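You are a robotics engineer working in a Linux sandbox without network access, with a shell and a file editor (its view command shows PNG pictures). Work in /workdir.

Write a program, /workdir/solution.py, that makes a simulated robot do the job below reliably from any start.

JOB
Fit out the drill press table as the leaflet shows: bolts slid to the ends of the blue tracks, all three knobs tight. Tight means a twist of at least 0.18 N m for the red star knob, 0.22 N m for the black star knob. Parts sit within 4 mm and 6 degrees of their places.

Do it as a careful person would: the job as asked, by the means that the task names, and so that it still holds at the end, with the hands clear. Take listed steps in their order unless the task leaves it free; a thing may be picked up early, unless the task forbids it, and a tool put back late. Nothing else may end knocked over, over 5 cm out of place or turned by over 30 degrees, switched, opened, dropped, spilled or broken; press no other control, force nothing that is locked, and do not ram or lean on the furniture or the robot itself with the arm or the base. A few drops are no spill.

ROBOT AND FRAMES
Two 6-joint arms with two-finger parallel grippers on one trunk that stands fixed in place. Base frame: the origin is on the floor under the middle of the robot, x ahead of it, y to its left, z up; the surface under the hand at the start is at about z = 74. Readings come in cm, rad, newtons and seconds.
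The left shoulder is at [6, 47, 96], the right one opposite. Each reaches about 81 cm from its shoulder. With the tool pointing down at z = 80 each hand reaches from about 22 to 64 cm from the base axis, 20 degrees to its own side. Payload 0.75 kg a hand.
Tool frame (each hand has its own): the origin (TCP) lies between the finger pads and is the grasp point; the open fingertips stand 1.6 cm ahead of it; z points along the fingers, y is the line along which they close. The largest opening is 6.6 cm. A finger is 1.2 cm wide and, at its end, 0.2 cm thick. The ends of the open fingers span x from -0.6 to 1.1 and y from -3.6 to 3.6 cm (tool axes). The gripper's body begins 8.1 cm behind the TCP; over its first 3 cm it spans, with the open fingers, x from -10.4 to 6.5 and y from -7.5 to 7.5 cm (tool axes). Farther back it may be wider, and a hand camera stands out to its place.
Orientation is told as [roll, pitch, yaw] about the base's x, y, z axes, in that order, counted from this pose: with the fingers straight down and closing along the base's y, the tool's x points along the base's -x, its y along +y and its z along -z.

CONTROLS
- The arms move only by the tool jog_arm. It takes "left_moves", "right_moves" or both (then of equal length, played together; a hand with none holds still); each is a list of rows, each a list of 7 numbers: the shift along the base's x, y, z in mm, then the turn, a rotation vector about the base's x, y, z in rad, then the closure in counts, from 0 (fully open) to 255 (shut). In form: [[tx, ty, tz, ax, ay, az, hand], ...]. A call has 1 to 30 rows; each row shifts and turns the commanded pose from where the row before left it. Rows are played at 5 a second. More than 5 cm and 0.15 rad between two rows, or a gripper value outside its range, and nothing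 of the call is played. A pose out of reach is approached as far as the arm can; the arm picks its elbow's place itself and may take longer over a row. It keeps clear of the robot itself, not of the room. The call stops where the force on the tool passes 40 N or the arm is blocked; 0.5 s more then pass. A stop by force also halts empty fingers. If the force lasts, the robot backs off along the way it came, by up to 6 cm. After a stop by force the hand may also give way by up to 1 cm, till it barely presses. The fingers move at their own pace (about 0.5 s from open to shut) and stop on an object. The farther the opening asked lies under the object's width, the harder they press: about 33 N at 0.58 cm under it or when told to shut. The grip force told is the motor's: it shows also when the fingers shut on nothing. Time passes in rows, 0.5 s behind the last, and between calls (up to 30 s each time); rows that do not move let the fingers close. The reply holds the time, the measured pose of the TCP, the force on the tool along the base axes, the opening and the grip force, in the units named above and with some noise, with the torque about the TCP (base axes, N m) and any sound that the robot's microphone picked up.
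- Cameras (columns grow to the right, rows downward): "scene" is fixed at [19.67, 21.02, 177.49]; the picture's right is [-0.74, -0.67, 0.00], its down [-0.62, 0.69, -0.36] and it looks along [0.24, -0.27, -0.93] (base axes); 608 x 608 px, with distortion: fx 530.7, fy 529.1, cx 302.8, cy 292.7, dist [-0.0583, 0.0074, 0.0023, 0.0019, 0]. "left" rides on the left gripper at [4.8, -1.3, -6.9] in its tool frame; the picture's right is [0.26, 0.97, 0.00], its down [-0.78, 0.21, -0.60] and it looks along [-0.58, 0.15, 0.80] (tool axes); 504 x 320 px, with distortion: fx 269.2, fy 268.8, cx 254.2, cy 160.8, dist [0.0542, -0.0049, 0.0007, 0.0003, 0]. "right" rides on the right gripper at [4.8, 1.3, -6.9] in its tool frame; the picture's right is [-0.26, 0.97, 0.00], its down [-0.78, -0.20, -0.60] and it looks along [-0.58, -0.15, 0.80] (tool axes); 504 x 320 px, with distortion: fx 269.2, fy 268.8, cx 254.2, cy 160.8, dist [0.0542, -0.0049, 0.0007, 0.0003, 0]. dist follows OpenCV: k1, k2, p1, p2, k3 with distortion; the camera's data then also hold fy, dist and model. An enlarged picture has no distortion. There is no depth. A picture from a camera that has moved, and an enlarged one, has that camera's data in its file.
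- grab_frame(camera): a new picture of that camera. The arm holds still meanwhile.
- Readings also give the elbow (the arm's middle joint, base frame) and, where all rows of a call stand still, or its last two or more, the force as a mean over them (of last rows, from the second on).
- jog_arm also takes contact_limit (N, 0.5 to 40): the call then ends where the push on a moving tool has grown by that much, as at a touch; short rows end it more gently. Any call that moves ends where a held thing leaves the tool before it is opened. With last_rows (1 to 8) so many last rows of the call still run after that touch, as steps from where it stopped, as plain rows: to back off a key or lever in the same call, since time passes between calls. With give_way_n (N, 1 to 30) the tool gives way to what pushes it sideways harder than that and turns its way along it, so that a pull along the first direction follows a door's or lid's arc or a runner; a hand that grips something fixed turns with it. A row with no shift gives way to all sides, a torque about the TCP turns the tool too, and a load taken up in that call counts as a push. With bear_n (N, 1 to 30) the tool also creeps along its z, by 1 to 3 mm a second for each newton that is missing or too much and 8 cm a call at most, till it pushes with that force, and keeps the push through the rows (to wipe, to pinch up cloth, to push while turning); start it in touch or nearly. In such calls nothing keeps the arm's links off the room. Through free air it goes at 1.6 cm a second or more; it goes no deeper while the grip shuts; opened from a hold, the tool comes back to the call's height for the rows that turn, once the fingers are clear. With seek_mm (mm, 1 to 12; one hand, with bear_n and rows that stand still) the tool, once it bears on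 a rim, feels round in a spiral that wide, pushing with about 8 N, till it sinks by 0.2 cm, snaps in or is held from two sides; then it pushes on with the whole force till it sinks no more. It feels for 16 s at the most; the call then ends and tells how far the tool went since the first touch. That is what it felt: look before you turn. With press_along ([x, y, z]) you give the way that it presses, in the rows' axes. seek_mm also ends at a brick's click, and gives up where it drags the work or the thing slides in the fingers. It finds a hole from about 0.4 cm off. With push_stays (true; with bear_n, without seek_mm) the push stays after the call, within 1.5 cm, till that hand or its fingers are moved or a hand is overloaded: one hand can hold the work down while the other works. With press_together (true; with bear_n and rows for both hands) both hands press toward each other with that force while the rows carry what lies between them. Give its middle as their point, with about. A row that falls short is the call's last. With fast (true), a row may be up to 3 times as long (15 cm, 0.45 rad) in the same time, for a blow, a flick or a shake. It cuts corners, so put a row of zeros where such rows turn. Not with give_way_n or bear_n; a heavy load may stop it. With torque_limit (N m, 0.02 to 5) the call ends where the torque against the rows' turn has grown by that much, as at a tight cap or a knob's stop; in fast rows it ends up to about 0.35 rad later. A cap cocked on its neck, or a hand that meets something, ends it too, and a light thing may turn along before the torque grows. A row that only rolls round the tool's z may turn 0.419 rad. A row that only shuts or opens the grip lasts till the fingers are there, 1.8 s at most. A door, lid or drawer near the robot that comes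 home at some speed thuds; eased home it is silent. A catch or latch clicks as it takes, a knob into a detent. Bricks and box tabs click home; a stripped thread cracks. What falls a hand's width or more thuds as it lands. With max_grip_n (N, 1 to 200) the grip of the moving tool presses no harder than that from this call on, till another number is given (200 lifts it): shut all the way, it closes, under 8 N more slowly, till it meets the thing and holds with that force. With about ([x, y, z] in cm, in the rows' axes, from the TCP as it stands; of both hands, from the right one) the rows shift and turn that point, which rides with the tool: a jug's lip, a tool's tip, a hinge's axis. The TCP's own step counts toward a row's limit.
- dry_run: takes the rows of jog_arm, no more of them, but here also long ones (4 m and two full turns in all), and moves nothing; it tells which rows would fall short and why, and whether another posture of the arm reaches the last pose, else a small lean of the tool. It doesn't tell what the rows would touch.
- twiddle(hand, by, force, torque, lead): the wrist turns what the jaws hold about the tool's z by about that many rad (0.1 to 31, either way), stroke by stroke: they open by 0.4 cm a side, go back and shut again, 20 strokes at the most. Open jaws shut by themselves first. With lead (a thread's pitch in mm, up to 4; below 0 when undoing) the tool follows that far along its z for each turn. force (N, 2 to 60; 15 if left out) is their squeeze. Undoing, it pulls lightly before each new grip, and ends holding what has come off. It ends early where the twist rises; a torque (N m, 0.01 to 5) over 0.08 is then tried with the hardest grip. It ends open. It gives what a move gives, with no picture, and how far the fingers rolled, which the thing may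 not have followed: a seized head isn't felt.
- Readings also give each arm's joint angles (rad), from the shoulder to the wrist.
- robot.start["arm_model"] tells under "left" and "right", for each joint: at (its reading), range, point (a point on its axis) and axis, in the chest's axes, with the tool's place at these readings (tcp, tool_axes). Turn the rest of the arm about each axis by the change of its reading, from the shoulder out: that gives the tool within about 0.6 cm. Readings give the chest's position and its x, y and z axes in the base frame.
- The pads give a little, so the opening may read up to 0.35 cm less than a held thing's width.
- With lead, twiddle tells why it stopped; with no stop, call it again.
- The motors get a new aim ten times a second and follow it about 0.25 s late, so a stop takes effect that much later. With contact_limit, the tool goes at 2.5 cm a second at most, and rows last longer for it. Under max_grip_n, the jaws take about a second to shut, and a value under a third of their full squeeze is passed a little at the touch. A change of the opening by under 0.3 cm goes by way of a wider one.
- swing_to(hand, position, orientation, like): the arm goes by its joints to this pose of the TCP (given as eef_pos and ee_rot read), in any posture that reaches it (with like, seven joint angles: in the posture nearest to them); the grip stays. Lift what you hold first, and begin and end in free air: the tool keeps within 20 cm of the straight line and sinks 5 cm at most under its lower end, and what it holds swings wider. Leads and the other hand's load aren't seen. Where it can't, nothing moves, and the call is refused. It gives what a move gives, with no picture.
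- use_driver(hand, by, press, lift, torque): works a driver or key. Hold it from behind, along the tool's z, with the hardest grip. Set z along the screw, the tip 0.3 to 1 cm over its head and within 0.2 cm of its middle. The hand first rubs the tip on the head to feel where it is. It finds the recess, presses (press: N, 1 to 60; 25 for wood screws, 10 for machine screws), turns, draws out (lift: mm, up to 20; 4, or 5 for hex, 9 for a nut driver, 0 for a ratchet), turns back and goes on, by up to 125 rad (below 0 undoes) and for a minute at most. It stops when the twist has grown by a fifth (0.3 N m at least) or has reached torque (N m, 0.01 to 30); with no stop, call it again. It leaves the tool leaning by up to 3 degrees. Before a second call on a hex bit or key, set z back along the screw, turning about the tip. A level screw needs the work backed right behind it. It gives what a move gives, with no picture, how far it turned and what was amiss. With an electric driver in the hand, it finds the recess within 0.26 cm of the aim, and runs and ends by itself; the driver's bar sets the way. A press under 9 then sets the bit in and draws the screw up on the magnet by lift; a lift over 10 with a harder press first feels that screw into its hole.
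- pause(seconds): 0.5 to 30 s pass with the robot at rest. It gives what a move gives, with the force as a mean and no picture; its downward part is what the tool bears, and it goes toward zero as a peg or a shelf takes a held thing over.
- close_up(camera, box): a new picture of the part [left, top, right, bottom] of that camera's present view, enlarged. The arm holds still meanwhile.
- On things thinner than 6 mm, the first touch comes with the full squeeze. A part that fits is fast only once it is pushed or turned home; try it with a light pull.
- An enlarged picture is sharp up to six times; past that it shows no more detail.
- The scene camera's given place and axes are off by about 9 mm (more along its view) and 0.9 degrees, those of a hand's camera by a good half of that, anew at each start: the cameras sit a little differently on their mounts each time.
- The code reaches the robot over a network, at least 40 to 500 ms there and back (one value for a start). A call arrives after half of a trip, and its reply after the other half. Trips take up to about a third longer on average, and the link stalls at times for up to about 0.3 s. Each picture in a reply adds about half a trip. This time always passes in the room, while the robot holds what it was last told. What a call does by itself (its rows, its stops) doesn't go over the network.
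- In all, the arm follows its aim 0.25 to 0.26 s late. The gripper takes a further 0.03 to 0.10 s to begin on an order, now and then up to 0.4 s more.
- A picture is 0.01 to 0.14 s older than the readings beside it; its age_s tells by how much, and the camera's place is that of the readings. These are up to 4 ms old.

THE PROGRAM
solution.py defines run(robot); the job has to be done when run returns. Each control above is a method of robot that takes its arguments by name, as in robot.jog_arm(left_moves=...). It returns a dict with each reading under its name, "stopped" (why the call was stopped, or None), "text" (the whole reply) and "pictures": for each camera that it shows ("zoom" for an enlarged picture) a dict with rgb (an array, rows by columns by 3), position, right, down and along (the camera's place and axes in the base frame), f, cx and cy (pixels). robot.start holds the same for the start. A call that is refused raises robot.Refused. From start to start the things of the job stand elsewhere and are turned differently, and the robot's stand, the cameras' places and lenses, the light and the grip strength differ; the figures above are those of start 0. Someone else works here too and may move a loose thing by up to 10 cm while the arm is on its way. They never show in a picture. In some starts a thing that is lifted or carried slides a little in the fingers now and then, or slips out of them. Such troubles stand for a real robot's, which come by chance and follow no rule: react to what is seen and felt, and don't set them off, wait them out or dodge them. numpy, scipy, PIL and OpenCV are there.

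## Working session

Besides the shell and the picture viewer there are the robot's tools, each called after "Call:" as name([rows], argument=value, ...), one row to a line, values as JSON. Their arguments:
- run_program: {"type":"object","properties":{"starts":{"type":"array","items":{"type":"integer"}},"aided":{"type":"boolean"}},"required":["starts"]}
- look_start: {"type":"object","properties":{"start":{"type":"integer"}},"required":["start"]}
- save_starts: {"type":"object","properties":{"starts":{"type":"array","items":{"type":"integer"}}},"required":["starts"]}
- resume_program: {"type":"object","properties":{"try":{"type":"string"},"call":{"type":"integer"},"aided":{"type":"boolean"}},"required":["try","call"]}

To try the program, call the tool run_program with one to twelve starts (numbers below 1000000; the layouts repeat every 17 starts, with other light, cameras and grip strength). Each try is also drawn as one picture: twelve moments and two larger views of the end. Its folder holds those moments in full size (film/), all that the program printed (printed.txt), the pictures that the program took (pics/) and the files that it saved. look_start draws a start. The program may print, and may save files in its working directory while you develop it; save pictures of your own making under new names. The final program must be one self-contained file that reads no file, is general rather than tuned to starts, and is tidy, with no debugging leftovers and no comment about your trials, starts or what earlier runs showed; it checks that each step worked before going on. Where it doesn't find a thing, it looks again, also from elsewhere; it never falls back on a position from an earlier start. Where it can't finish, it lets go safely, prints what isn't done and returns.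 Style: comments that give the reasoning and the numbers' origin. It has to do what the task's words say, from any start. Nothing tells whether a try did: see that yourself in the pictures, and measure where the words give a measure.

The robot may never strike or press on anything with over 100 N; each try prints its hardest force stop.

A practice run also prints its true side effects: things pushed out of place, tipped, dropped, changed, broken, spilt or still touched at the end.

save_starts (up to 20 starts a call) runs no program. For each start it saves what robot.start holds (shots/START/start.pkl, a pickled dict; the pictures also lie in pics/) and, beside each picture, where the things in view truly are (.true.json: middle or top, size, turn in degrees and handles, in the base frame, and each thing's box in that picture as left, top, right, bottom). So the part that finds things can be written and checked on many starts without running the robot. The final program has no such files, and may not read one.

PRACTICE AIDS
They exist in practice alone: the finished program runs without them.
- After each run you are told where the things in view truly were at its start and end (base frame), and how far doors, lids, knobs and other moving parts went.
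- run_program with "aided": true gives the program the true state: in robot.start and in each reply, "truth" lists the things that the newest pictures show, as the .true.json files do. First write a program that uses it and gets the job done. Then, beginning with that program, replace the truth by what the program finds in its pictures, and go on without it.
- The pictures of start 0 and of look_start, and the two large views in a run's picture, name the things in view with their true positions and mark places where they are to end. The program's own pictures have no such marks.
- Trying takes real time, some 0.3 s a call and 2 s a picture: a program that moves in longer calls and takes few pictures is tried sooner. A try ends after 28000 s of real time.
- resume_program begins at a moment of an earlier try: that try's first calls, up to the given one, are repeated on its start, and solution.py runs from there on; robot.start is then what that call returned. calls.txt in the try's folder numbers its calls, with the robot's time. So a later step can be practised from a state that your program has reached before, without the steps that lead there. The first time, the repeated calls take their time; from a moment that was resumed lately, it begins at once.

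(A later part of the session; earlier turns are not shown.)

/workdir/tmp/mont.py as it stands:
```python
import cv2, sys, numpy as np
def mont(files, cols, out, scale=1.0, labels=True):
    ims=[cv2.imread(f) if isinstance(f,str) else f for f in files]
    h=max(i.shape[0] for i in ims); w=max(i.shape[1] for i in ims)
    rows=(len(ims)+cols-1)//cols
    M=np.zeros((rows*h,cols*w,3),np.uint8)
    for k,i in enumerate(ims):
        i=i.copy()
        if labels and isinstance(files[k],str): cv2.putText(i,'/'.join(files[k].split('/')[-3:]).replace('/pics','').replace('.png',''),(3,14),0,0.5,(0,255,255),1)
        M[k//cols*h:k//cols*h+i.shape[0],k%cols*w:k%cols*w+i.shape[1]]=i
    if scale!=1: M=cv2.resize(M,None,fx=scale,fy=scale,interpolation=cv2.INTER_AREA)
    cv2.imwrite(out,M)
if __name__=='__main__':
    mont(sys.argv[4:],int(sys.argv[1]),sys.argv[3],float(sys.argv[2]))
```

```bash
cd /workdir; cat > tmp/kin.py <<'EOF'
import numpy as np, pickle
from scipy.spatial.transform import Rotation as Rot
np.set_printoptions(precision=2, suppress=True, linewidth=220)
R0 = np.diag([-1., 1., -1.])
def rv(v): return Rot.from_rotvec(v).as_matrix()
def logm(R): return Rot.from_matrix(R).as_rotvec()
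def rpy(a): return Rot.from_euler('xyz', a).as_matrix() @ R0
J=[0,1,3,4,5,6]
class Kin:
    def __init__(s, m, chest=(0,0,96)):
        s.at=np.array(m['at'])[J]; s.pt=np.array(m['point'])[J]+chest; s.ax=np.array(m['axis'])[J]; s.ax/=np.linalg.norm(s.ax,axis=1)[:,None]
        s.tcp=np.array(m['tcp'])+chest; U,_,V=np.linalg.svd(np.array(m['tool_axes']).T); s.R=U@V
    def fk(s,q,jac=False):
        R=np.eye(3); t=np.zeros(3); A=[];P=[]
        for i in range(6):
            A.append(R@s.ax[i]); P.append(R@s.pt[i]+t)
            Ri=rv(s.ax[i]*(q[i]-s.at[i])); t=t+R@(s.pt[i]-Ri@s.pt[i]); R=R@Ri
        p=R@s.tcp+t
        if jac: return p,R@s.R,np.array([np.r_[np.cross(a,p-c),a] for a,c in zip(A,P)]).T
        return p,R@s.R
    def ik(s,p,R,q):
        q=np.array(q,float)
        for _ in range(30):
            a,B,Jm=s.fk(q,True); e=np.r_[p-a,logm(R@B.T)]
            if np.abs(e).max()<1e-6: break
            d=np.linalg.solve(Jm,e); q+=d*min(1,0.3/np.abs(d).max())
        return q
EOF
cat > tmp/an1.py <<'EOF'
from kin import *
L=pickle.load(open('/workdir/runs/003_start0/log.pkl','rb'))
s=L[0][2]; K=Kin(s['arm_model']['left'])
p=np.array(s['left_eef_pos']);R=rpy(s['left_ee_rot'])
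for i,(n,kw,r) in enumerate(L[1:],1):
    if n=='jog_arm':
        for w in kw['left_moves']: p=p+np.array(w[:3])/10; R=rv(w[3:6])@R
    if 'left_eef_pos' in r:
        q=np.array(r['left_joint angles'])[J]
        qc=K.ik(p,R,q); a,B=K.fk(q); qm=K.ik(np.array(r['left_eef_pos']),rpy(r['left_ee_rot']),q)
        print(i,'qc',np.round(qc*1000).astype(int),'qc-q',np.round((qc-q)*1000,0),'fk err',(a-r['left_eef_pos'])*10)
EOF
cd tmp; python3 an1.py | awk 'NR<22 || NR>50 || NR%3==0'; cd ..;  python3 tmp/mont.py 3 1 tmp/a.png runs/003_start0/pics/{064,066,069,071,074,076,078,081,083}_left.png
```

```text
1 qc [ 799  611 1134    1 1398  798] qc-q [ 0. 19. -2. -2. -3.  4.] fk err [0.56 0.47 0.09]
2 qc [ 799  611 1134    1 1398  798] qc-q [ 0. 18. -4. -2. -3.  4.] fk err [ 0.2   0.35 -0.02]
3 qc [ 799  611 1134    1 1398  798] qc-q [ 1. 18. -6. -2. -2.  4.] fk err [0.26 0.22 0.48]
5 qc [ 796  616 1124    1 1402  795] qc-q [ -2.  21. -16.  -2.   2.   3.] fk err [ 0.11 -0.03 -0.05]
6 qc [ 793  622 1114    1 1406  793] qc-q [ -1.  18. -24.  -2.   6.   2.] fk err [ 0.51  0.28 -0.39]
7 qc [ 791  628 1104    1 1410  790] qc-q [ -0.  21. -25.  -2.   7.   5.] fk err [ 0.09 -0.33  0.33]
8 qc [ 788  634 1094    1 1415  787] qc-q [ -1.  25. -30.  -2.   8.   2.] fk err [0.29 0.23 0.28]
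9 qc [ 785  639 1083    1 1419  784] qc-q [ -2.  21. -29.  -2.   9.   2.] fk err [-0.34 -0.09  0.17]
10 qc [ 783  645 1073    1 1424  782] qc-q [ -1.  20. -28.  -2.  12.   4.] fk err [ 0.02 -0.34  0.2 ]
11 qc [ 780  651 1062    1 1428  779] qc-q [ -0.  23. -32.  -2.  11.   2.] fk err [0.32 0.41 0.31]
12 qc [ 777  657 1052    1 1433  776] qc-q [ -1.  20. -27.  -2.   9.   3.] fk err [ 0.43 -0.1  -0.24]
13 qc [ 780  651 1062    1 1428  779] qc-q [  2.  14. -18.  -2.   4.   6.] fk err [ 0.15  0.07 -0.34]
14 qc [ 783  645 1073    1 1424  782] qc-q [  5.   8. -11.  -2.   3.   7.] fk err [ 0.59  0.43 -0.42]
15 qc [ 785  639 1083    1 1419  784] qc-q [  3.   2. -17.  -2.   4.   7.] fk err [-0.24  0.09 -0.65]
16 qc [ 788  634 1094    1 1415  787] qc-q [  4.  -1. -13.  -2.   5.   7.] fk err [0.26 0.02 0.32]
17 qc [ 791  628 1104    1 1410  790] qc-q [  4.  -7. -20.  -4.  10.   6.] fk err [-0.26 -0.42  0.42]
18 qc [ 793  622 1114    1 1406  793] qc-q [  4. -13. -15.  -4.   6.   8.] fk err [ 0.    0.16 -0.03]
19 qc [ 796  616 1124    1 1402  795] qc-q [  5. -19. -12.  -4.   6.   8.] fk err [-0.24 -0.44 -0.57]
20 qc [ 799  611 1134    1 1398  798] qc-q [  5. -17. -13.  -4.   7.   9.] fk err [ 0.11 -0.06  0.22]
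21 qc [ 796  605 1144    1 1393  795] qc-q [  2. -18. -11.  -4.   7.   6.] fk err [ 0.04 -0.37  0.45]
22 qc [ 794  599 1153    1 1389  793] qc-q [  2. -17. -16.  -4.   8.   4.] fk err [ 0.35  0.69 -0.03]
25 qc [ 785  583 1182    1 1377  784] qc-q [  0. -16. -14.  -4.   5.   2.] fk err [ 0.23  0.56 -0.31]
28 qc [ 777  567 1210    1 1365  776] qc-q [ -1. -16. -13.  -4.   5.   3.] fk err [-0.22  0.08 -0.27]
31 qc [ 785  583 1182    1 1377  784] qc-q [  3.   2. -31.  -4.  12.   7.] fk err [-0.18 -0.3  -0.16]
34 qc [ 794  599 1153    1 1389  793] qc-q [  7.  18. -34.  -4.  14.   9.] fk err [ 0.25  0.61 -0.16]
37 qc [ 799  609 1129    1 1403  798] qc-q [  3.  24. -32.  -4.  14.   7.] fk err [-0.13 -0.14 -0.63]
40 qc [ 799  605 1116    1 1421  798] qc-q [  3.  19. -36.  -4.  16.   7.] fk err [ 0.09  0.15 -0.39]
43 qc [ 799  602 1102    1 1438  798] qc-q [  3.  16. -36.  -4.  16.   7.] fk err [ 0.03 -0.01 -0.14]
46 qc [ 799  603 1107    1 1432  798] qc-q [  3.  17. -22.  -4.   6.   7.] fk err [0.21 0.19 0.43]
49 qc [ 799  607 1120    1 1415  798] qc-q [  3.  21. -13.  -4.   7.   7.] fk err [0.25 0.02 0.56]
52 qc [ 799  611 1134    1 1398  798] qc-q [  3.  23. -13.  -4.   9.   7.] fk err [0.35 0.02 0.  ]
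54 qc [ 799  670 1235    1 1237  798] qc-q [  3.  31. -27.  -4.  14.   7.] fk err [ 0.49  0.07 -0.32]
56 qc [ 799  670 1235    0 1237   98] qc-q [  5.  21. -25. -19.   3.   7.] fk err [ 0.03 -0.5   0.64]
58 qc [ 744  671 1233   -1 1238 -756] qc-q [  4.   4.   1. -25. -29.  10.] fk err [-0.08 -0.3   0.2 ]
60 qc [ 798  779 1033    1 1329 1597] qc-q [ -5.  20. -30.  13.  10.  -5.] fk err [-0.36 -0.57  0.34]
62 qc [ 754  674 1259  -20  910   63] qc-q [  2. -22. -12. -22.  -1.  14.] fk err [-0.21 -0.34  0.41]
64 qc [ 761  767 1141  -43  736   85] qc-q [  9.  22. -41. -33.   5.  34.] fk err [0.02 0.13 0.1 ]
66 qc [ 945  674 1242 -136 1070  701] qc-q [  1. -15. -25.  -7.  19.  10.] fk err [-0.34 -0.22  0.16]
68 qc [ 945  674 1242 -136 1070  701] qc-q [  1. -14. -25. -10.  12.   8.] fk err [-0.04 -0.42  0.27]
70 qc [ 945  674 1242 -136 1070  701] qc-q [ -1. -14. -27.  -5.  12.   3.] fk err [-0.33  0.18 -0.64]
```

View /workdir/tmp/a.png

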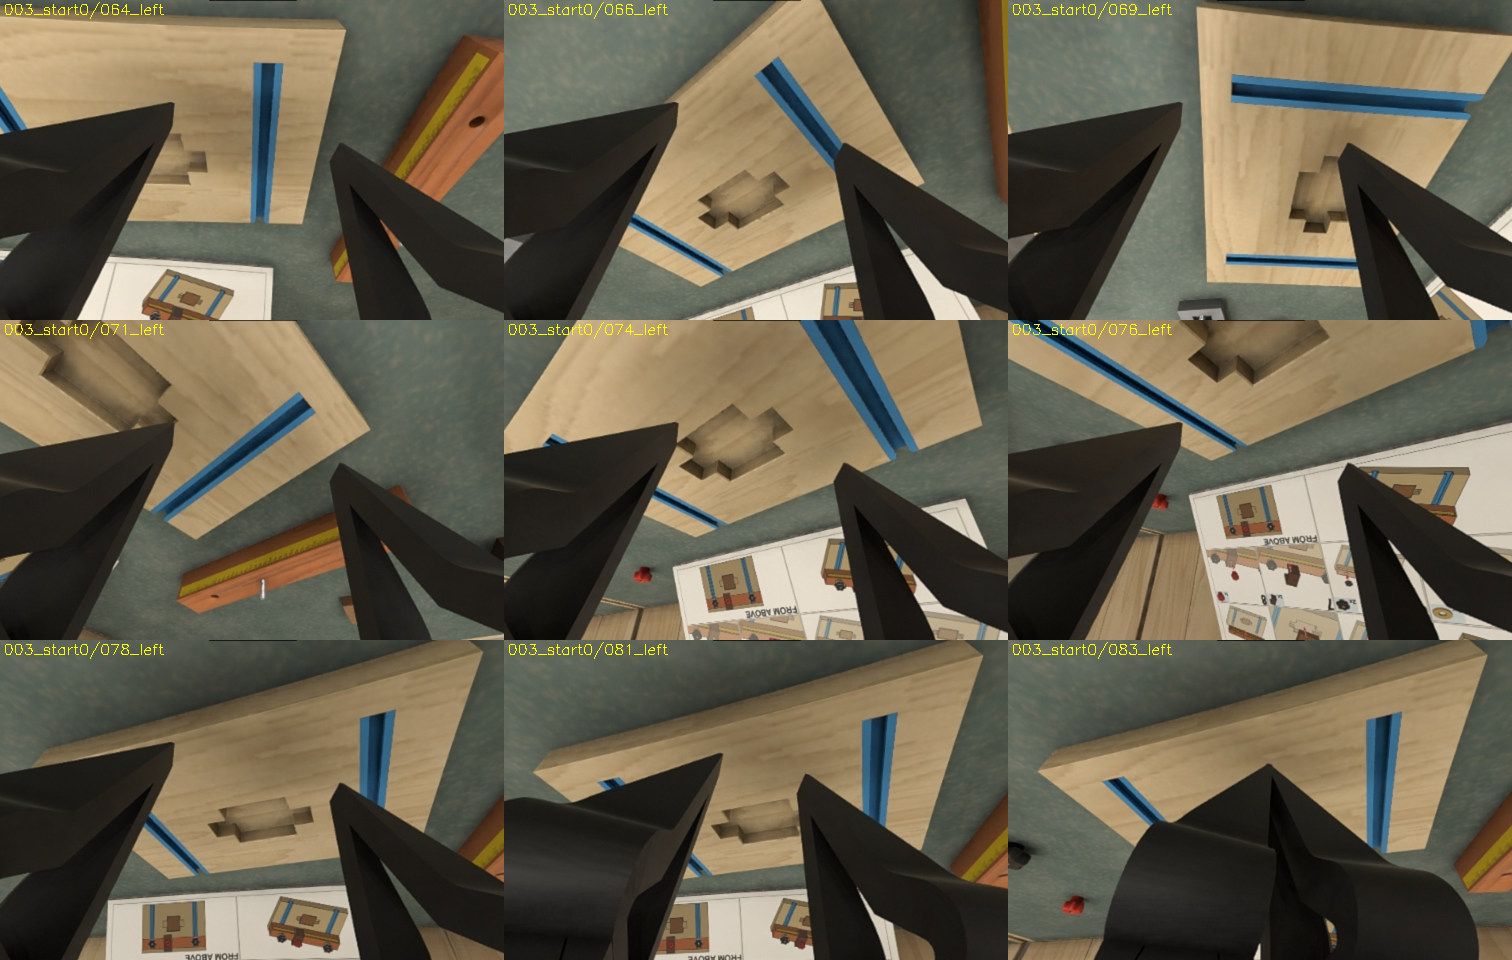

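```bash
cd /workdir; cat > src/exp_base.py <<'EOF'
import numpy as np, pickle
from scipy.spatial.transform import Rotation as Rot
np.set_printoptions(precision=1, suppress=True, linewidth=200)
R0 = np.diag([-1., 1., -1.])
def rv(v): return Rot.from_rotvec(v).as_matrix()
def logm(R): return Rot.from_matrix(R).as_rotvec()
def rpy(a): return Rot.from_euler('xyz', a).as_matrix() @ R0
def unit(v): return np.asarray(v, float) / np.linalg.norm(v)
J=[0,1,3,4,5,6]
LOG = []
class Rec:
    def __init__(s, robot):
        s.r = robot; s.last = robot.start; s.n = 0
        LOG.append(('start', {}, s.strip(robot.start)))
    def strip(s, d):
        d = dict(d)
        if 'pictures' in d: d['pictures'] = {k: {a: b for a, b in v.items() if a != 'rgb'} for k, v in d['pictures'].items()}
        return d
    def call(s, name, **kw):
        s.n += 1
        r = getattr(s.r, name)(**kw)
        LOG.append((name, kw, s.strip(r)))
        if 'left_eef_pos' in r: s.last = r
        return r
    def save(s): pickle.dump(LOG, open('log.pkl', 'wb'))
class Kin:
    def __init__(s, m, chest=(0,0,96)):
        s.at=np.array(m['at'])[J]; s.pt=np.array(m['point'])[J]+chest; s.ax=np.array(m['axis'])[J]; s.ax/=np.linalg.norm(s.ax,axis=1)[:,None]
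        s.tcp=np.array(m['tcp'])+chest; U,_,V=np.linalg.svd(np.array(m['tool_axes']).T); s.R=U@V
    def fk(s,q,jac=False):
        R=np.eye(3); t=np.zeros(3); A=[];P=[]
        for i in range(6):
            A.append(R@s.ax[i]); P.append(R@s.pt[i]+t)
            Ri=rv(s.ax[i]*(q[i]-s.at[i])); t=t+R@(s.pt[i]-Ri@s.pt[i]); R=R@Ri
        p=R@s.tcp+t
        if jac: return p,R@s.R,np.array([np.r_[np.cross(a,p-c),a] for a,c in zip(A,P)]).T
        return p,R@s.R
    def ik(s,p,R,q):
        q=np.array(q,float)
        for _ in range(60):
            a,B,Jm=s.fk(q,True); e=np.r_[p-a,logm(R@B.T)]
            if np.abs(e).max()<1e-6: break
            d=np.linalg.solve(Jm,e); q+=d*min(1,0.2/np.abs(d).max())
        return q
BAND=np.array([3,22,11,16,8,5])*1e-3
class Arm:
    def __init__(s, rec, side):
        s.rec = rec; s.side = side; s.K=Kin(rec.last['arm_model'][side]); s.qc=s.q(); s.g = 0; s.b=np.zeros(6)
    def pose(s):
        l = s.rec.last
        return np.array(l[s.side + '_eef_pos']), rpy(l[s.side + '_ee_rot'])
    def q(s): return s.K.ik(*s.pose(), np.array(s.rec.last[s.side+'_joint angles'])[J])
    def play(s, qs, **kw):
        rows=[]; p,R=s.K.fk(s.qc)
        for q in qs:
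            a,B=s.K.fk(q); rows.append([float(x) for x in (*((a-p)*10),*logm(B@R.T),s.g)]); p,R=a,B
        s.qc=np.array(qs[-1])
        for i in range(0,len(rows),30): r=s.rec.call('jog_arm', **{s.side + '_moves':rows[i:i+30]}, **kw)
        return r
    def path(s,qt,step=2.5):
        p,R=s.K.fk(s.qc); a,B=s.K.fk(qt); w=logm(B@R.T)
        n=int(max(1,np.ceil(np.linalg.norm(a-p)/step),np.ceil(np.linalg.norm(w)/0.13)))
        qs=[];q=s.qc
        for k in range(1,n+1):
            q=s.K.ik(p+(a-p)*k/n, rv(w*k/n)@R, q); qs.append(q)
        return qs
    def dither(s,q,amps=(1.6,1.4,1.2,1.05,.9,.75),rep=2):
        sg=np.array([1,1,-1,1,1,1])
        return [q+(-1)**k*a*BAND*sg for k,a in enumerate(amps) for _ in range(rep)]+[q]
    def go(s,p,R,g=None,dith=True,tag='',learn=True,step=2.5,**dk):
        if g is not None: s.g=g
        qt=s.K.ik(np.array(p,float),R,s.qc)
        qs=s.path(qt+s.b,step)
        if dith: qs+=s.dither(qs[-1],**dk)
        r=s.play(qs); e=qt-s.q()
        if dith and learn: s.b=s.b+e
        a,B=s.pose()
        print(s.rec.n,tag,'t',r['t'],'err mm',(a-p)*10,'qc-q',(s.qc-s.q())*1e3,'F',r[s.side+'_force'],r['stopped'] or '')
        return r
    def tool(s,p,yaw,tilt=0):
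        d=np.array(p[:2])-s.K.pt[1][:2]; az=np.arctan2(d[1],d[0])
        return rv(np.array([np.sin(az),-np.cos(az),0])*tilt)@rpy([0,0,yaw])
EOF
cat src/exp_base.py > solution.py; cat >> solution.py <<'EOF'
def run(robot):
    rec = Rec(robot); L = Arm(rec, 'left'); A = Arm(rec, 'right')
    pic=lambda c: rec.call('grab_frame', camera=c)
    zoom=lambda c,b: rec.call('close_up', camera=c, box=b)
    try:
        L.go([30,30,100],rpy([0,0,0]),dith=False)
        p=np.array([44,-12,84.]); R=rpy([0,0,0.3])
        for k in range(3): A.go(p,R,tag='rep2')
        pic('right')
        for d in ([.1,0,0],[0,.1,0],[0,0,-.1],[0,0,1],[-1,0,0],[0,1,0]):
            p=p+d; A.go(p,R,tag='rep2'); pic('right')
        for d in ([.1,0,0],[0,-1,0],[0,0,-1],[0,0,.1],[1,0,0]):
            p=p+d; A.go(p,R,tag='rep1',amps=np.linspace(2,.8,12),rep=1)
        # track entry from the front
        p=np.array([43,-9.5,80.5]); R=rpy([0,-0.7,0]); A.go(p+[0,0,4],R,dith=False); A.go(p,R); pic('right'); zoom('right',[168,20,336,127]); zoom('right',[126,0,378,160])
        A.go(p+[0,0,10],R,dith=False)
        # board
        p=np.array([52.5,-24,86]); R=rpy([0,0,0.3]); A.go(p+[0,0,5],R,dith=False); A.go(p,R); pic('right'); zoom('right',[168,20,336,127]); zoom('right',[126,0,378,160])
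        p=np.array([56.5,-31,81]); A.go(p+[0,0,5],R,dith=False); A.go(p,R); pic('right'); zoom('right',[168,20,336,127]); zoom('right',[126,0,378,160])
        A.go(p+[0,0,6],R,dith=False)
        p=np.array([42,-35,80]); A.go(p+[0,0,7],R,dith=False); A.go(p,R); pic('right'); zoom('right',[168,20,336,127])
        A.go(p+[0,0,6],R,dith=False)
        p=np.array([40,-18,80]); A.go(p+[0,0,6],R,dith=False); A.go(p,R); pic('right'); zoom('right',[168,20,336,127])
        A.go(p+[0,0,6],R,dith=False)
        # drag
        p=np.array([52.8,0,83]); R=A.tool(p,0.78,0.45); A.go(p,R,g=255); A.go(p,R); pic('right')
        p[2]=76.9; A.go(p,R,dith=False,step=1); pic('right')
        for k in range(5):
            p=p+[-2.5,0,0]; r=A.go(p,R,dith=False,step=.5); print([t for t in pic('right')['truth'] if 'table' in t['name']])
        A.go(p+[0,0,12],R,dith=False)
    finally:
        rec.save()
EOF
```

```text
(no output)
```

Call:
run_program(starts=[7], aided=true)

```text
start 7: the program ran to its end; ended at 113 s after 65 calls; force stops 0; side effects: none; picture: runs/004_start7/film.png
truly, at the start (base frame, cm): drill press table middle [53.5, 0.0, 75.2], turned -91.0 degrees; square insert middle [56.0, 41.4, 74.7], turned 128.0 degrees; cherry fence middle [46.3, 20.2, 76.8], turned -170.0 degrees; stop block middle [63.9, 32.2, 75.9], turned 177.0 degrees; track bolt middle [54.0, -21.5, 77.2], turned -72.0 degrees; wide washer middle [57.1, -31.0, 76.3], turned -72.0 degrees; track bolt middle [55.5, -26.2, 77.2], turned -72.0 degrees; wide washer middle [58.6, -35.7, 76.3], turned -72.0 degrees; red star knob middle [40.5, -17.9, 75.1], turned -91.0 degrees; black star knob middle [42.1, -35.0, 75.1], turned -133.0 degrees; black star knob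 middle [30.6, -30.0, 75.1], turned 142.0 degrees; hardware board middle [56.3, -28.6, 75.1], turned -72.0 degrees
truly, at the end (base frame, cm): drill press table middle [45.5, -0.1, 75.2], turned -95.0 degrees; square insert middle [56.0, 41.4, 74.7], turned 128.0 degrees; cherry fence middle [46.3, 20.2, 76.8], turned -170.0 degrees; stop block middle [63.9, 32.2, 75.9], turned 177.0 degrees; track bolt middle [54.0, -21.5, 77.2], turned -72.0 degrees; wide washer middle [57.1, -31.0, 76.3], turned -72.0 degrees; track bolt middle [55.5, -26.2, 77.2], turned -72.0 degrees; wide washer middle [58.6, -35.7, 76.3], turned -72.0 degrees; red star knob middle [40.5, -17.9, 75.1], turned -91.0 degrees; black star knob middle [42.1, -35.0, 75.1], turned -133.0 degrees; hardware board middle [56.3, -28.6, 75.1], turned -72.0 degrees; fence leaflet middle [79.2, -8.4, 87.3], turned -89.0 degrees
[-0.8  5.  12.8] qc-q [ -3.8  16.9 -27.2  -8.2  14.1  -1.3] F [-24.9, -8.5, -1.4] 
35  t 74.0 err mm [-1.4  0.8  0.6] qc-q [  3.1  -1.5 -36.4  -7.9  26.6   5.8] F [-5.5, -1.9, -3.3] 
39  t 75.8 err mm [ -2.5  -0.8 -13.6] qc-q [  4.  -26.9 -37.  -10.2  26.6   5.2] F [-3.4, -0.2, -9.2] 
40  t 77.7 err mm [6.5 1.2 3. ] qc-q [  5.5 -16.9  -0.9  -8.    1.5  10.2] F [17.7, 5.5, -3.6] 
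41  t 81.6 err mm [3.9 1.1 4.6] qc-q [  5.2   1.3 -19.7 -12.   10.1  10.7] F [1.5, 1.7, -4.5] 
44  t 83.2 err mm [-2.7 -1.8 -7.2] qc-q [  6.6 -15.7 -22.9 -10.    9.3  13. ] F [-2.1, -1.3, -10.3] 
45  t 85.3 err mm [ 0.8 -1.1  8. ] qc-q [  3.6  23.5 -27.   -0.3  11.4   1.5] F [-13.8, -12.3, -0.4] 
46  t 89.2 err mm [-1.2  0.7  0.5] qc-q [ -4.3   5.3 -25.1   6.5  14.9  -8.2] F [-6.3, -6.4, -1.7] 
49  t 90.8 err mm [ -3.2  -1.1 -12.1] qc-q [ -6.7 -19.7 -28.8   5.5  19.   -8. ] F [-2.9, -1.8, -10.1] 
50  t 95.9 err mm [ 0.3 -2.9 -9.5] qc-q [  2.   -5.7 -33.   -5.7  23.8   5.8] F [-1.2, -1.4, -0.5] 
51  t 99.5 err mm [-2.7 -0.6 -4.2] qc-q [  0.9  -2.5 -52.2 -10.8  34.9   6.2] F [-2.7, -2.1, -3.7] 
53  t 101.5 err mm [ 2.3  2.7 17.6] qc-q [  1.   24.  -49.9 -13.3  24.    7. ] F [-9.2, -8.3, 4.8] 
55  t 103.3 err mm [ 7.6 -1.1  0.9] qc-q [  9.6 -17.  -21.1  -5.9  23.1   7.6] F [23.8, 22.3, -4.0] 
[{'name': 'drill press table', 'centre': [53.4, 0.0, 75.2], 'size': [28.0, 19.0, 2.4], 'yaw': -91.0, 'tilt': 0, 'foot_top_z': [74.0, 76.4]}]
57  t 105.2 err mm [10.4 -2.   2.3] qc-q [ 14.1 -14.1 -23.   -4.7  25.8   6.3] F [23.0, 21.3, -5.0] 
[{'name': 'drill press table', 'centre': [52.5, -0.2, 75.2], 'size': [28.0, 19.0, 2.4], 'yaw': -92.0, 'tilt': 0, 'foot_top_z': [74.0, 76.4]}]
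59  t 107.0 err mm [13.4 -1.3  4.2] qc-q [ 17.9 -14.5 -15.9  -5.9  23.1  11.9] F [22.2, 19.5, -4.5] 
[{'name': 'drill press table', 'centre': [50.5, -0.2, 75.2], 'size': [28.0, 19.0, 2.4], 'yaw': -93.0, 'tilt': 0, 'foot_top_z': [74.0, 76.4]}]
61  t 108.8 err mm [14.4  1.1  5.4] qc-q [ 16.4 -16.3  -8.1   0.4  19.1   5. ] F [20.6, 18.2, -2.8] 
[{'name': 'drill press table', 'centre': [48.3, 0.0, 75.2], 'size': [28.0, 19.0, 2.4], 'yaw': -94.0, 'tilt': 0, 'foot_top_z': [74.0, 76.4]}]
63  t 110.7 err mm [13.4  2.4  6.2] qc-q [ 14.7 -14.   -8.3  -1.4  14.6   7.4] F [18.4, 19.6, -3.2] 
[{'name': 'drill press table', 'centre': [45.8, 0.0, 75.2], 'size': [28.0, 19.0, 2.4], 'yaw': -95.0, 'tilt': 0, 'foot_top_z': [74.0, 76.4]}]
65  t 112.5 err mm [  2.    2.5 -10. ] qc-q [ -0.9 -34.6 -26.2  -2.9  24.1  -0.8] F [-1.5, -2.7, -9.3]
```

```bash
cd /workdir; head -19 runs/004_start7/printed.txt; ls runs/004_start7/pics/*.png | xargs -n1 basename | tr '\n' ' '; python3 tmp/mont.py 3 1 tmp/a.png $(ls runs/004_start7/pics/*zoom.png)
```

```text
1  t 2.7 err mm [ 0.3 -1.8  1.2] qc-q [ -0.7 -12.8  17.   -5.6 -18.7  -1.5] F [10.1, -8.5, 3.5] 
2 rep2 t 8.2 err mm [-3.3 -5.  -5.6] qc-q [  1.5   5.5 -30.6   3.6  15.7   2.1] F [-3.1, -2.8, -2.6] 
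3 rep2 t 11.6 err mm [ 1.   0.  -3.1] qc-q [  2.5  -0.1 -31.2   4.6  23.8   1.8] F [3.3, 2.6, -2.2] 
4 rep2 t 15.1 err mm [-1.3  1.2  1.6] qc-q [ -0.8  -1.2 -23.5   4.2  11.8  -3.4] F [1.7, 1.6, -1.8] 
6 rep2 t 18.7 err mm [-0.7  0.1 -0.1] qc-q [ -0.8   1.1 -28.2   1.2  15.4  -0.3] F [1.2, 1.4, -1.7] 
8 rep2 t 22.3 err mm [ 1.2 -1.3 -1.1] qc-q [  0.6   0.9 -31.7   7.   21.1   1.9] F [10.6, 7.6, 0.4] 
10 rep2 t 25.9 err mm [-1.1 -0.8 -0.1] qc-q [  0.4   1.8 -33.6   6.6  16.8  -1.1] F [4.6, 5.1, -0.4] 
12 rep2 t 29.5 err mm [ 1.2  0.5 -1.4] qc-q [  2.   -3.8 -28.3   4.7  17.9   1.1] F [13.6, 12.0, -1.0] 
14 rep2 t 33.2 err mm [-1.5  1.1  1.4] qc-q [ -1.3   1.  -32.2   3.7  19.6   0.3] F [0.3, 0.7, -2.0] 
16 rep2 t 36.8 err mm [ 1.   0.4 -0.8] qc-q [ -0.1  -3.2 -27.2   2.7  19.3   0.7] F [5.6, 5.5, -1.5] 
18 rep1 t 40.4 err mm [-0.1 -0.4  0.1] qc-q [ -1.1  -4.7 -24.    6.5  13.6  -1.5] F [-1.6, -2.0, -2.7] 
19 rep1 t 43.8 err mm [-1.4 -0.6 -3. ] qc-q [ -2.3  -9.5 -26.1   7.   12.4  -2.9] F [-3.5, -3.5, -4.9] 
20 rep1 t 47.3 err mm [0.5 1.4 2.5] qc-q [ -2.7  -2.9 -29.4   4.5  20.2  -0.3] F [-0.5, -1.3, -3.5] 
21 rep1 t 50.8 err mm [ 1.9 -0.8  0.7] qc-q [ -0.1  -4.1 -24.6   7.4  17.6  -0.8] F [4.2, 2.3, -3.3] 
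22 rep1 t 54.2 err mm [-2.   0.2 -1.6] qc-q [ -1.6  -2.  -34.2   3.5  24.6  -1.9] F [2.5, 3.1, -2.5] 
23  t 56.4 err mm [4.8 1.3 0.3] qc-q [ -1.9 -18.5  -9.4  14.2   2.6 -10.8] F [8.8, 12.9, -5.9] 
24  t 60.2 err mm [3.7 1.8 3.5] qc-q [ -7.1 -10.1 -17.2  27.9  -1.4 -28.2] F [1.1, 1.5, -3.4] 
28  t 62.2 err mm [ -4.2  -0.8 -12. ] qc-q [ -9.8 -22.5 -34.3  26.8  14.9 -26. ] F [-0.6, -2.8, -9.3] 
29  t 64.3 err mm [1.3 2.7 9.8] qc-q [  0.1  17.3 -32.7  -0.9  24.   -3.7] F [-21.8, -9.3, -3.3] 
000_left.png 000_right.png 000_scene.png 007_right.png 009_right.png 012_right.png 014_right.png 017_right.png 019_right.png 022_right.png 033_right.png 034_zoom.png 035_zoom.png 041_right.png 042_zoom.png 043_zoom.png 047_right.png 048_zoom.png 049_zoom.png 054_right.png 055_zoom.png 060_right.png 061_zoom.png 066_right.png 069_right.png 071_right.png 073_right.png 076_right.png 078_right.png 080_right.png 
```

View /workdir/tmp/a.png

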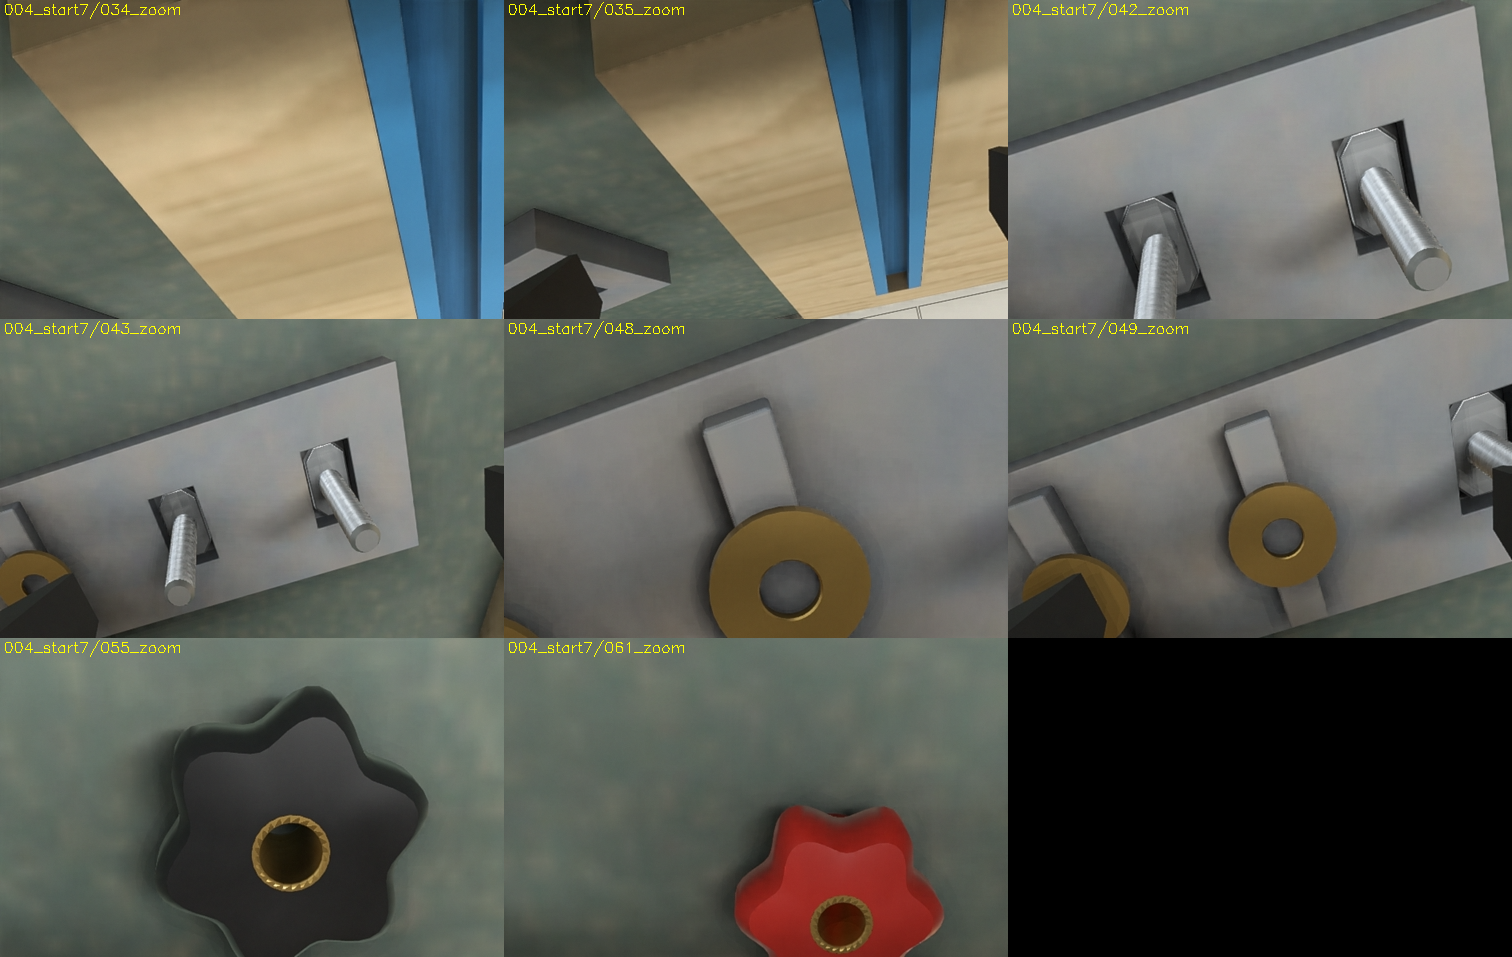

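```bash
cd /workdir
cat > tmp/vis0.py <<'EOF'
import cv2, json, numpy as np, pickle, glob
from kin import *
from scipy.ndimage import map_coordinates
from scipy.optimize import least_squares
class Pic:
    def __init__(s,d,rgb):
        s.rgb=rgb; s.f=d['f']; s.fy=d.get('fy',d['f']); s.c=np.array([d['cx'],d['cy']]); s.dist=np.array(d.get('dist',[0]*5),float)
        U,_,V=np.linalg.svd(np.array([d['right'],d['down'],d['along']],float).T); s.R=U@V; s.p=np.array(d['position'],float)
        s.img=rgb.astype(np.float32)
    def proj(s,P):
        x=P[...,0]/P[...,2]; y=P[...,1]/P[...,2]; k1,k2,p1,p2,_=s.dist; r=x*x+y*y; g=1+k1*r+k2*r*r
        return np.stack([(x*g+2*p1*x*y+p2*(r+2*x*x))*s.f, (y*g+p1*(r+2*y*y)+2*p2*x*y)*s.fy],-1)+s.c
    def ray(s,uv):
        K=np.array([[s.f,0,s.c[0]],[0,s.fy,s.c[1]],[0,0,1]])
        x=cv2.undistortPoints(np.asarray(uv,float).reshape(-1,1,2),K,s.dist).reshape(-1,2)
        return np.c_[x,np.ones(len(x))]
def load(f):
    return Pic(json.load(open(f.replace('.png','.json'))),cv2.imread(f)[...,::-1].copy())
def show(ims,out='/workdir/tmp/a.png',cols=3,scale=1):
    from mont import mont
    mont([np.ascontiguousarray(i[...,::-1]) for i in ims],cols,out,scale)
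EOF
cat > tmp/an2.py <<'EOF'
from vis0 import *
# look at colours & high-res joint readings
L=pickle.load(open('/workdir/runs/003_start0/log.pkl','rb'))
s=L[0][2]; K=Kin(s['arm_model']['left'])
qs=np.array([np.array(r['left_joint angles'])[J] for n,kw,r in L[1:] if 'left_eef_pos' in r])
print(np.round(qs[3:30,:3].T*1000).astype(int))
ims=[load(f).rgb for f in ['/workdir/runs/004_start7/pics/%s.png'%n for n in ('033_right','066_right','069_right','080_right','007_right','022_right')]]
show(ims)
EOF
cd tmp; python3 an2.py
```

```text
[[ 798  794  791  789  787  784  780  778  778  778  782  784  787  789  791  794  794  792  791  787  785  782  780  778  778  778  782]
 [ 595  604  607  609  618  625  628  637  637  637  637  635  635  635  635  628  623  616  613  606  599  597  590  583  581  581  581]
 [1140 1138 1129 1124 1112 1101 1094 1079 1080 1084 1100 1107 1124 1129 1136 1147 1155 1169 1173 1185 1196 1204 1211 1223 1223 1223 1213]]
```

View /workdir/tmp/a.png

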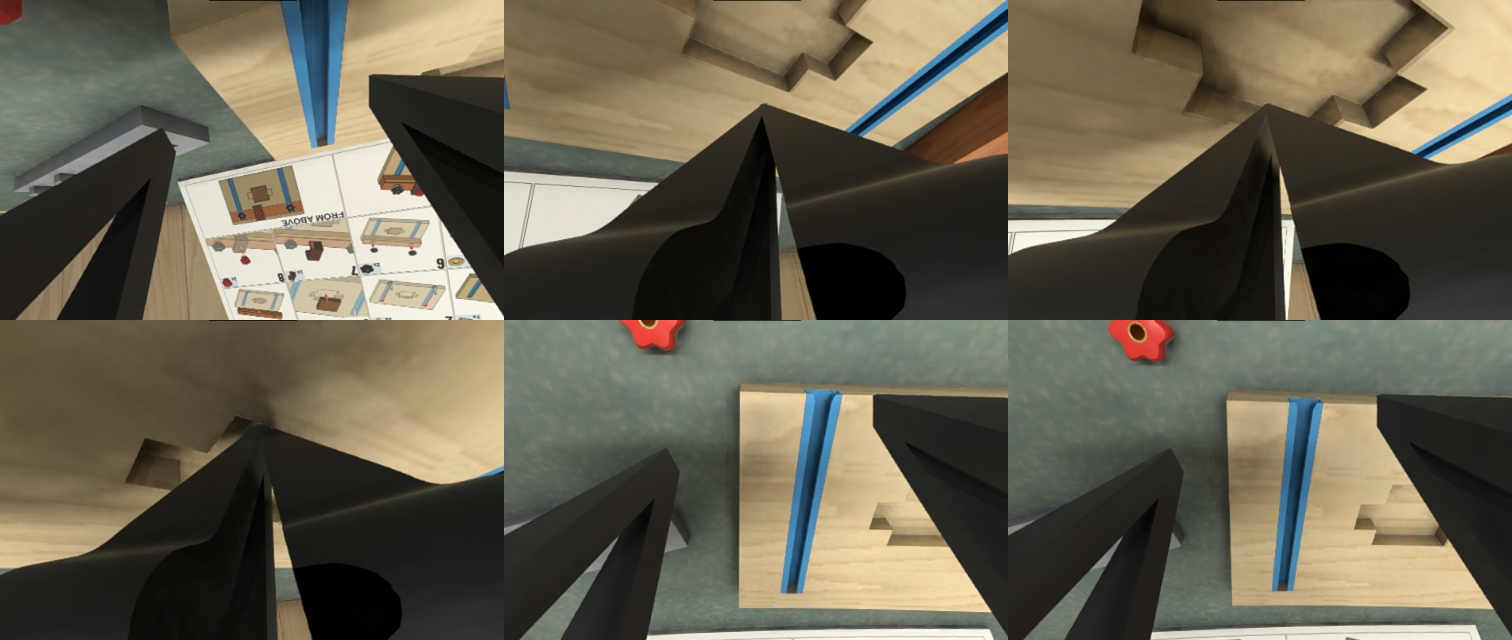

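```bash
cd /workdir; cat > tmp/an3.py <<'EOF'
from vis0 import *
# material colours: hand-picked patches, as log features relative to the bench in the same picture
def feat(c):
    l=np.log(np.asarray(c,float)+6); return np.array([l.mean(),l[0]-l[1],l[2]-l[1]])
def patch(f,x,y,r=2): return np.median(cv2.imread(f)[y-r:y+r+1,x-r:x+r+1,::-1].reshape(-1,3),0)
d='/workdir/runs/004_start7/pics/'; e='/workdir/runs/002_start0/pics/'; g='/workdir/runs/003_start0/pics/'
for f,b,items in [(d+'035_zoom.png',(50,170),dict(wood=(220,140),woodside=(150,30),blue=(425,80),slot=(375,100),finger=(60,300),paper=(460,305))),
  (d+'049_zoom.png',(60,60),dict(board=(380,120),brass=(310,220),rib=(245,130),side=(200,85))),
  (d+'042_zoom.png',(60,60),dict(board=(250,180),steel=(400,230),tip=(425,270),head=(350,155),pocket=(365,245))),
  (d+'055_zoom.png',(60,60),dict(black=(320,120),black2=(200,220),ring=(257,215),hole=(290,220))),
  (d+'061_zoom.png',(60,60),dict(red=(340,240),redside=(300,185),ring=(312,285),hole=(338,290))),
  (e+'008_zoom.png',(100,400),dict(cherry=(300,300),cherryside=(560,510),hole=(130,143),stud=(238,243))),
  (e+'009_zoom.png',(200,450),dict(mdf=(140,200),mdfside=(200,140),walnut=(450,290),walnutside=(555,355),hole=(474,316))),
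  (g+'064_left.png',(400,30),dict(wood=(150,70),side=(200,18),cherry=(470,140),cside=(478,48),scale=(440,118),finger=(80,170),blue=(258,100))),]:
    B=patch(f,*b,6); print(f[-25:],'bench',B,feat(B))
    for k,xy in items.items(): c=patch(f,*xy,1); print('    ',k,c,feat(c)-feat(B))
# over all starts from the truth
acc={}
for i in range(17):
  for cam in ['scene']:
    s=pickle.load(open(f'/workdir/shots/{i}/start.pkl','rb')); P=Pic(s['pictures'][cam],s['pictures'][cam]['rgb'])
    F=np.log(P.img+6); c1=F[...,0]-F[...,1]; c2=F[...,2]-F[...,1]
    X,Y=np.meshgrid(np.arange(28,64,1.),np.arange(-40,45,1.)); uv=P.proj((np.stack([X,Y,0*X+74],-1).reshape(-1,3)-P.p)@P.R).round().astype(int)
    uv=uv[(uv>=0).all(1)&(uv<608).all(1)]; C=P.img[uv[:,1],uv[:,0]]; print(i,np.median(C,0),feat(np.median(C,0)),end=' | ')
    for cam in ['left','right']:
        print(s['pictures'][cam]['f'],end=' ')
    print()
EOF
cd tmp; python3 an3.py
```

```text
_start7/pics/035_zoom.png bench [90. 97. 85.] [ 4.57 -0.07 -0.12]
     wood [187. 167. 131.] [ 0.54  0.18 -0.11]
     woodside [81. 71. 50.] [-0.29  0.19 -0.19]
     blue [ 53. 101. 135.] [-0.   -0.52  0.4 ]
     slot [ 44.  83. 114.] [-0.17 -0.51  0.42]
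     finger [35. 31. 26.] [-0.97  0.17 -0.02]
     paper [207. 204. 190.] [0.76 0.08 0.05]
_start7/pics/049_zoom.png bench [90. 98. 89.] [ 4.59 -0.08 -0.09]
     board [131. 135. 136.] [0.35 0.05 0.1 ]
     brass [102.  80.  40.] [-0.27  0.31 -0.54]
     rib [139. 140. 137.] [0.39 0.07 0.07]
     side [136. 136. 132.] [0.36 0.08 0.06]
_start7/pics/042_zoom.png bench [ 99. 110. 101.] [ 4.69 -0.1  -0.08]
     board [149. 148. 146.] [0.34 0.11 0.07]
     steel [199. 207. 211.] [0.66 0.06 0.1 ]
     tip [132. 134. 129.] [0.23 0.09 0.04]
     head [160. 163. 163.] [0.43 0.08 0.08]
     pocket [46. 48. 50.] [-0.7   0.06  0.12]
_start7/pics/055_zoom.png bench [108. 121. 111.] [ 4.78 -0.11 -0.08]
     black [68. 69. 68.] [-0.47  0.09  0.07]
     black2 [38. 38. 38.] [-1.    0.11  0.08]
     ring [113.  87.  45.] [-0.37  0.35 -0.52]
     hole [26. 21.  9.] [-1.62  0.28 -0.51]
_start7/pics/061_zoom.png bench [100. 110.  99.] [ 4.69 -0.09 -0.1 ]
     red [154.  47.  42.] [-0.38  1.2   0.  ]
     redside [126.  31.  24.] [-0.73  1.36 -0.11]
     ring [99. 79. 41.] [-0.37  0.3  -0.49]
     hole [69. 25.  4.] [-1.34  0.97 -1.03]
_start0/pics/008_zoom.png bench [85. 94. 83.] [ 4.53 -0.09 -0.12]
     cherry [157. 102.  69.] [ 0.16  0.51 -0.25]
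     cherryside [80. 53. 36.] [-0.45  0.47 -0.22]
     hole [51. 26. 10.] [-1.11  0.67 -0.58]
     stud [219. 223. 219.] [0.89 0.08 0.1 ]
_start0/pics/009_zoom.png bench [84. 95. 85.] [ 4.54 -0.12 -0.1 ]
     mdf [130.  99.  70.] [ 0.09  0.37 -0.22]
     mdfside [53. 58. 54.] [-0.43  0.03  0.04]
     walnut [94. 74. 62.] [-0.14  0.34 -0.06]
     walnutside [59. 49. 39.] [-0.55  0.28 -0.1 ]
     hole [25. 28. 26.] [-1.07  0.02  0.04]
_start0/pics/064_left.png bench [ 95. 102.  90.] [ 4.62 -0.07 -0.12]
     wood [171. 144. 103.] [ 0.34  0.23 -0.2 ]
     side [120. 105.  77.] [ 0.03  0.19 -0.17]
     cherry [172. 111.  77.] [ 0.17  0.49 -0.23]
     cside [100.  57.  30.] [-0.49  0.59 -0.44]
     scale [146. 119.  24.] [-0.2   0.26 -1.31]
     finger [35. 32. 28.] [-0.99  0.14  0.01]
     blue [ 54.  98. 129.] [-0.07 -0.48  0.38]
0 [ 96. 106.  95.] [ 4.65 -0.09 -0.1 ] | 269.2 269.2 
1 [82. 95. 89.] [ 4.55 -0.14 -0.06] | 269.2 269.2 
2 [ 91. 101.  86.] [ 4.59 -0.1  -0.15] | 269.2 269.2 
3 [109.  119.5 110. ] [ 4.78 -0.09 -0.08] | 269.2 269.2 
4 [82. 87. 75.] [ 4.47 -0.06 -0.14] | 269.2 269.2 
5 [109. 124. 116.] [ 4.81 -0.12 -0.06] | 269.2 269.2 
6 [74. 80. 72.] [ 4.4  -0.07 -0.1 ] | 269.2 269.2 
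7 [100. 110. 100.] [ 4.69 -0.09 -0.09] | 269.2 269.2 
8 [ 93. 110. 103.] [ 4.68 -0.16 -0.06] | 269.2 269.2 
9 [79. 89. 84.] [ 4.5  -0.11 -0.05] | 269.2 269.2 
10 [87. 99. 96.] [ 4.6  -0.12 -0.03] | 269.2 269.2 
11 [106. 114. 102.] [ 4.73 -0.07 -0.11] | 269.2 269.2 
12 [96. 97. 81.] [ 4.58 -0.01 -0.17] | 269.2 269.2 
13 [ 95. 104. 102.] [ 4.67 -0.09 -0.02] | 269.2 269.2 
14 [ 97. 108.  97.] [ 4.67 -0.1  -0.1 ] | 269.2 269.2 
15 [110. 119. 107.] [ 4.77 -0.07 -0.1 ] | 269.2 269.2 
16 [ 87. 100.  96.] [ 4.61 -0.13 -0.04] | 269.2 269.2 
```

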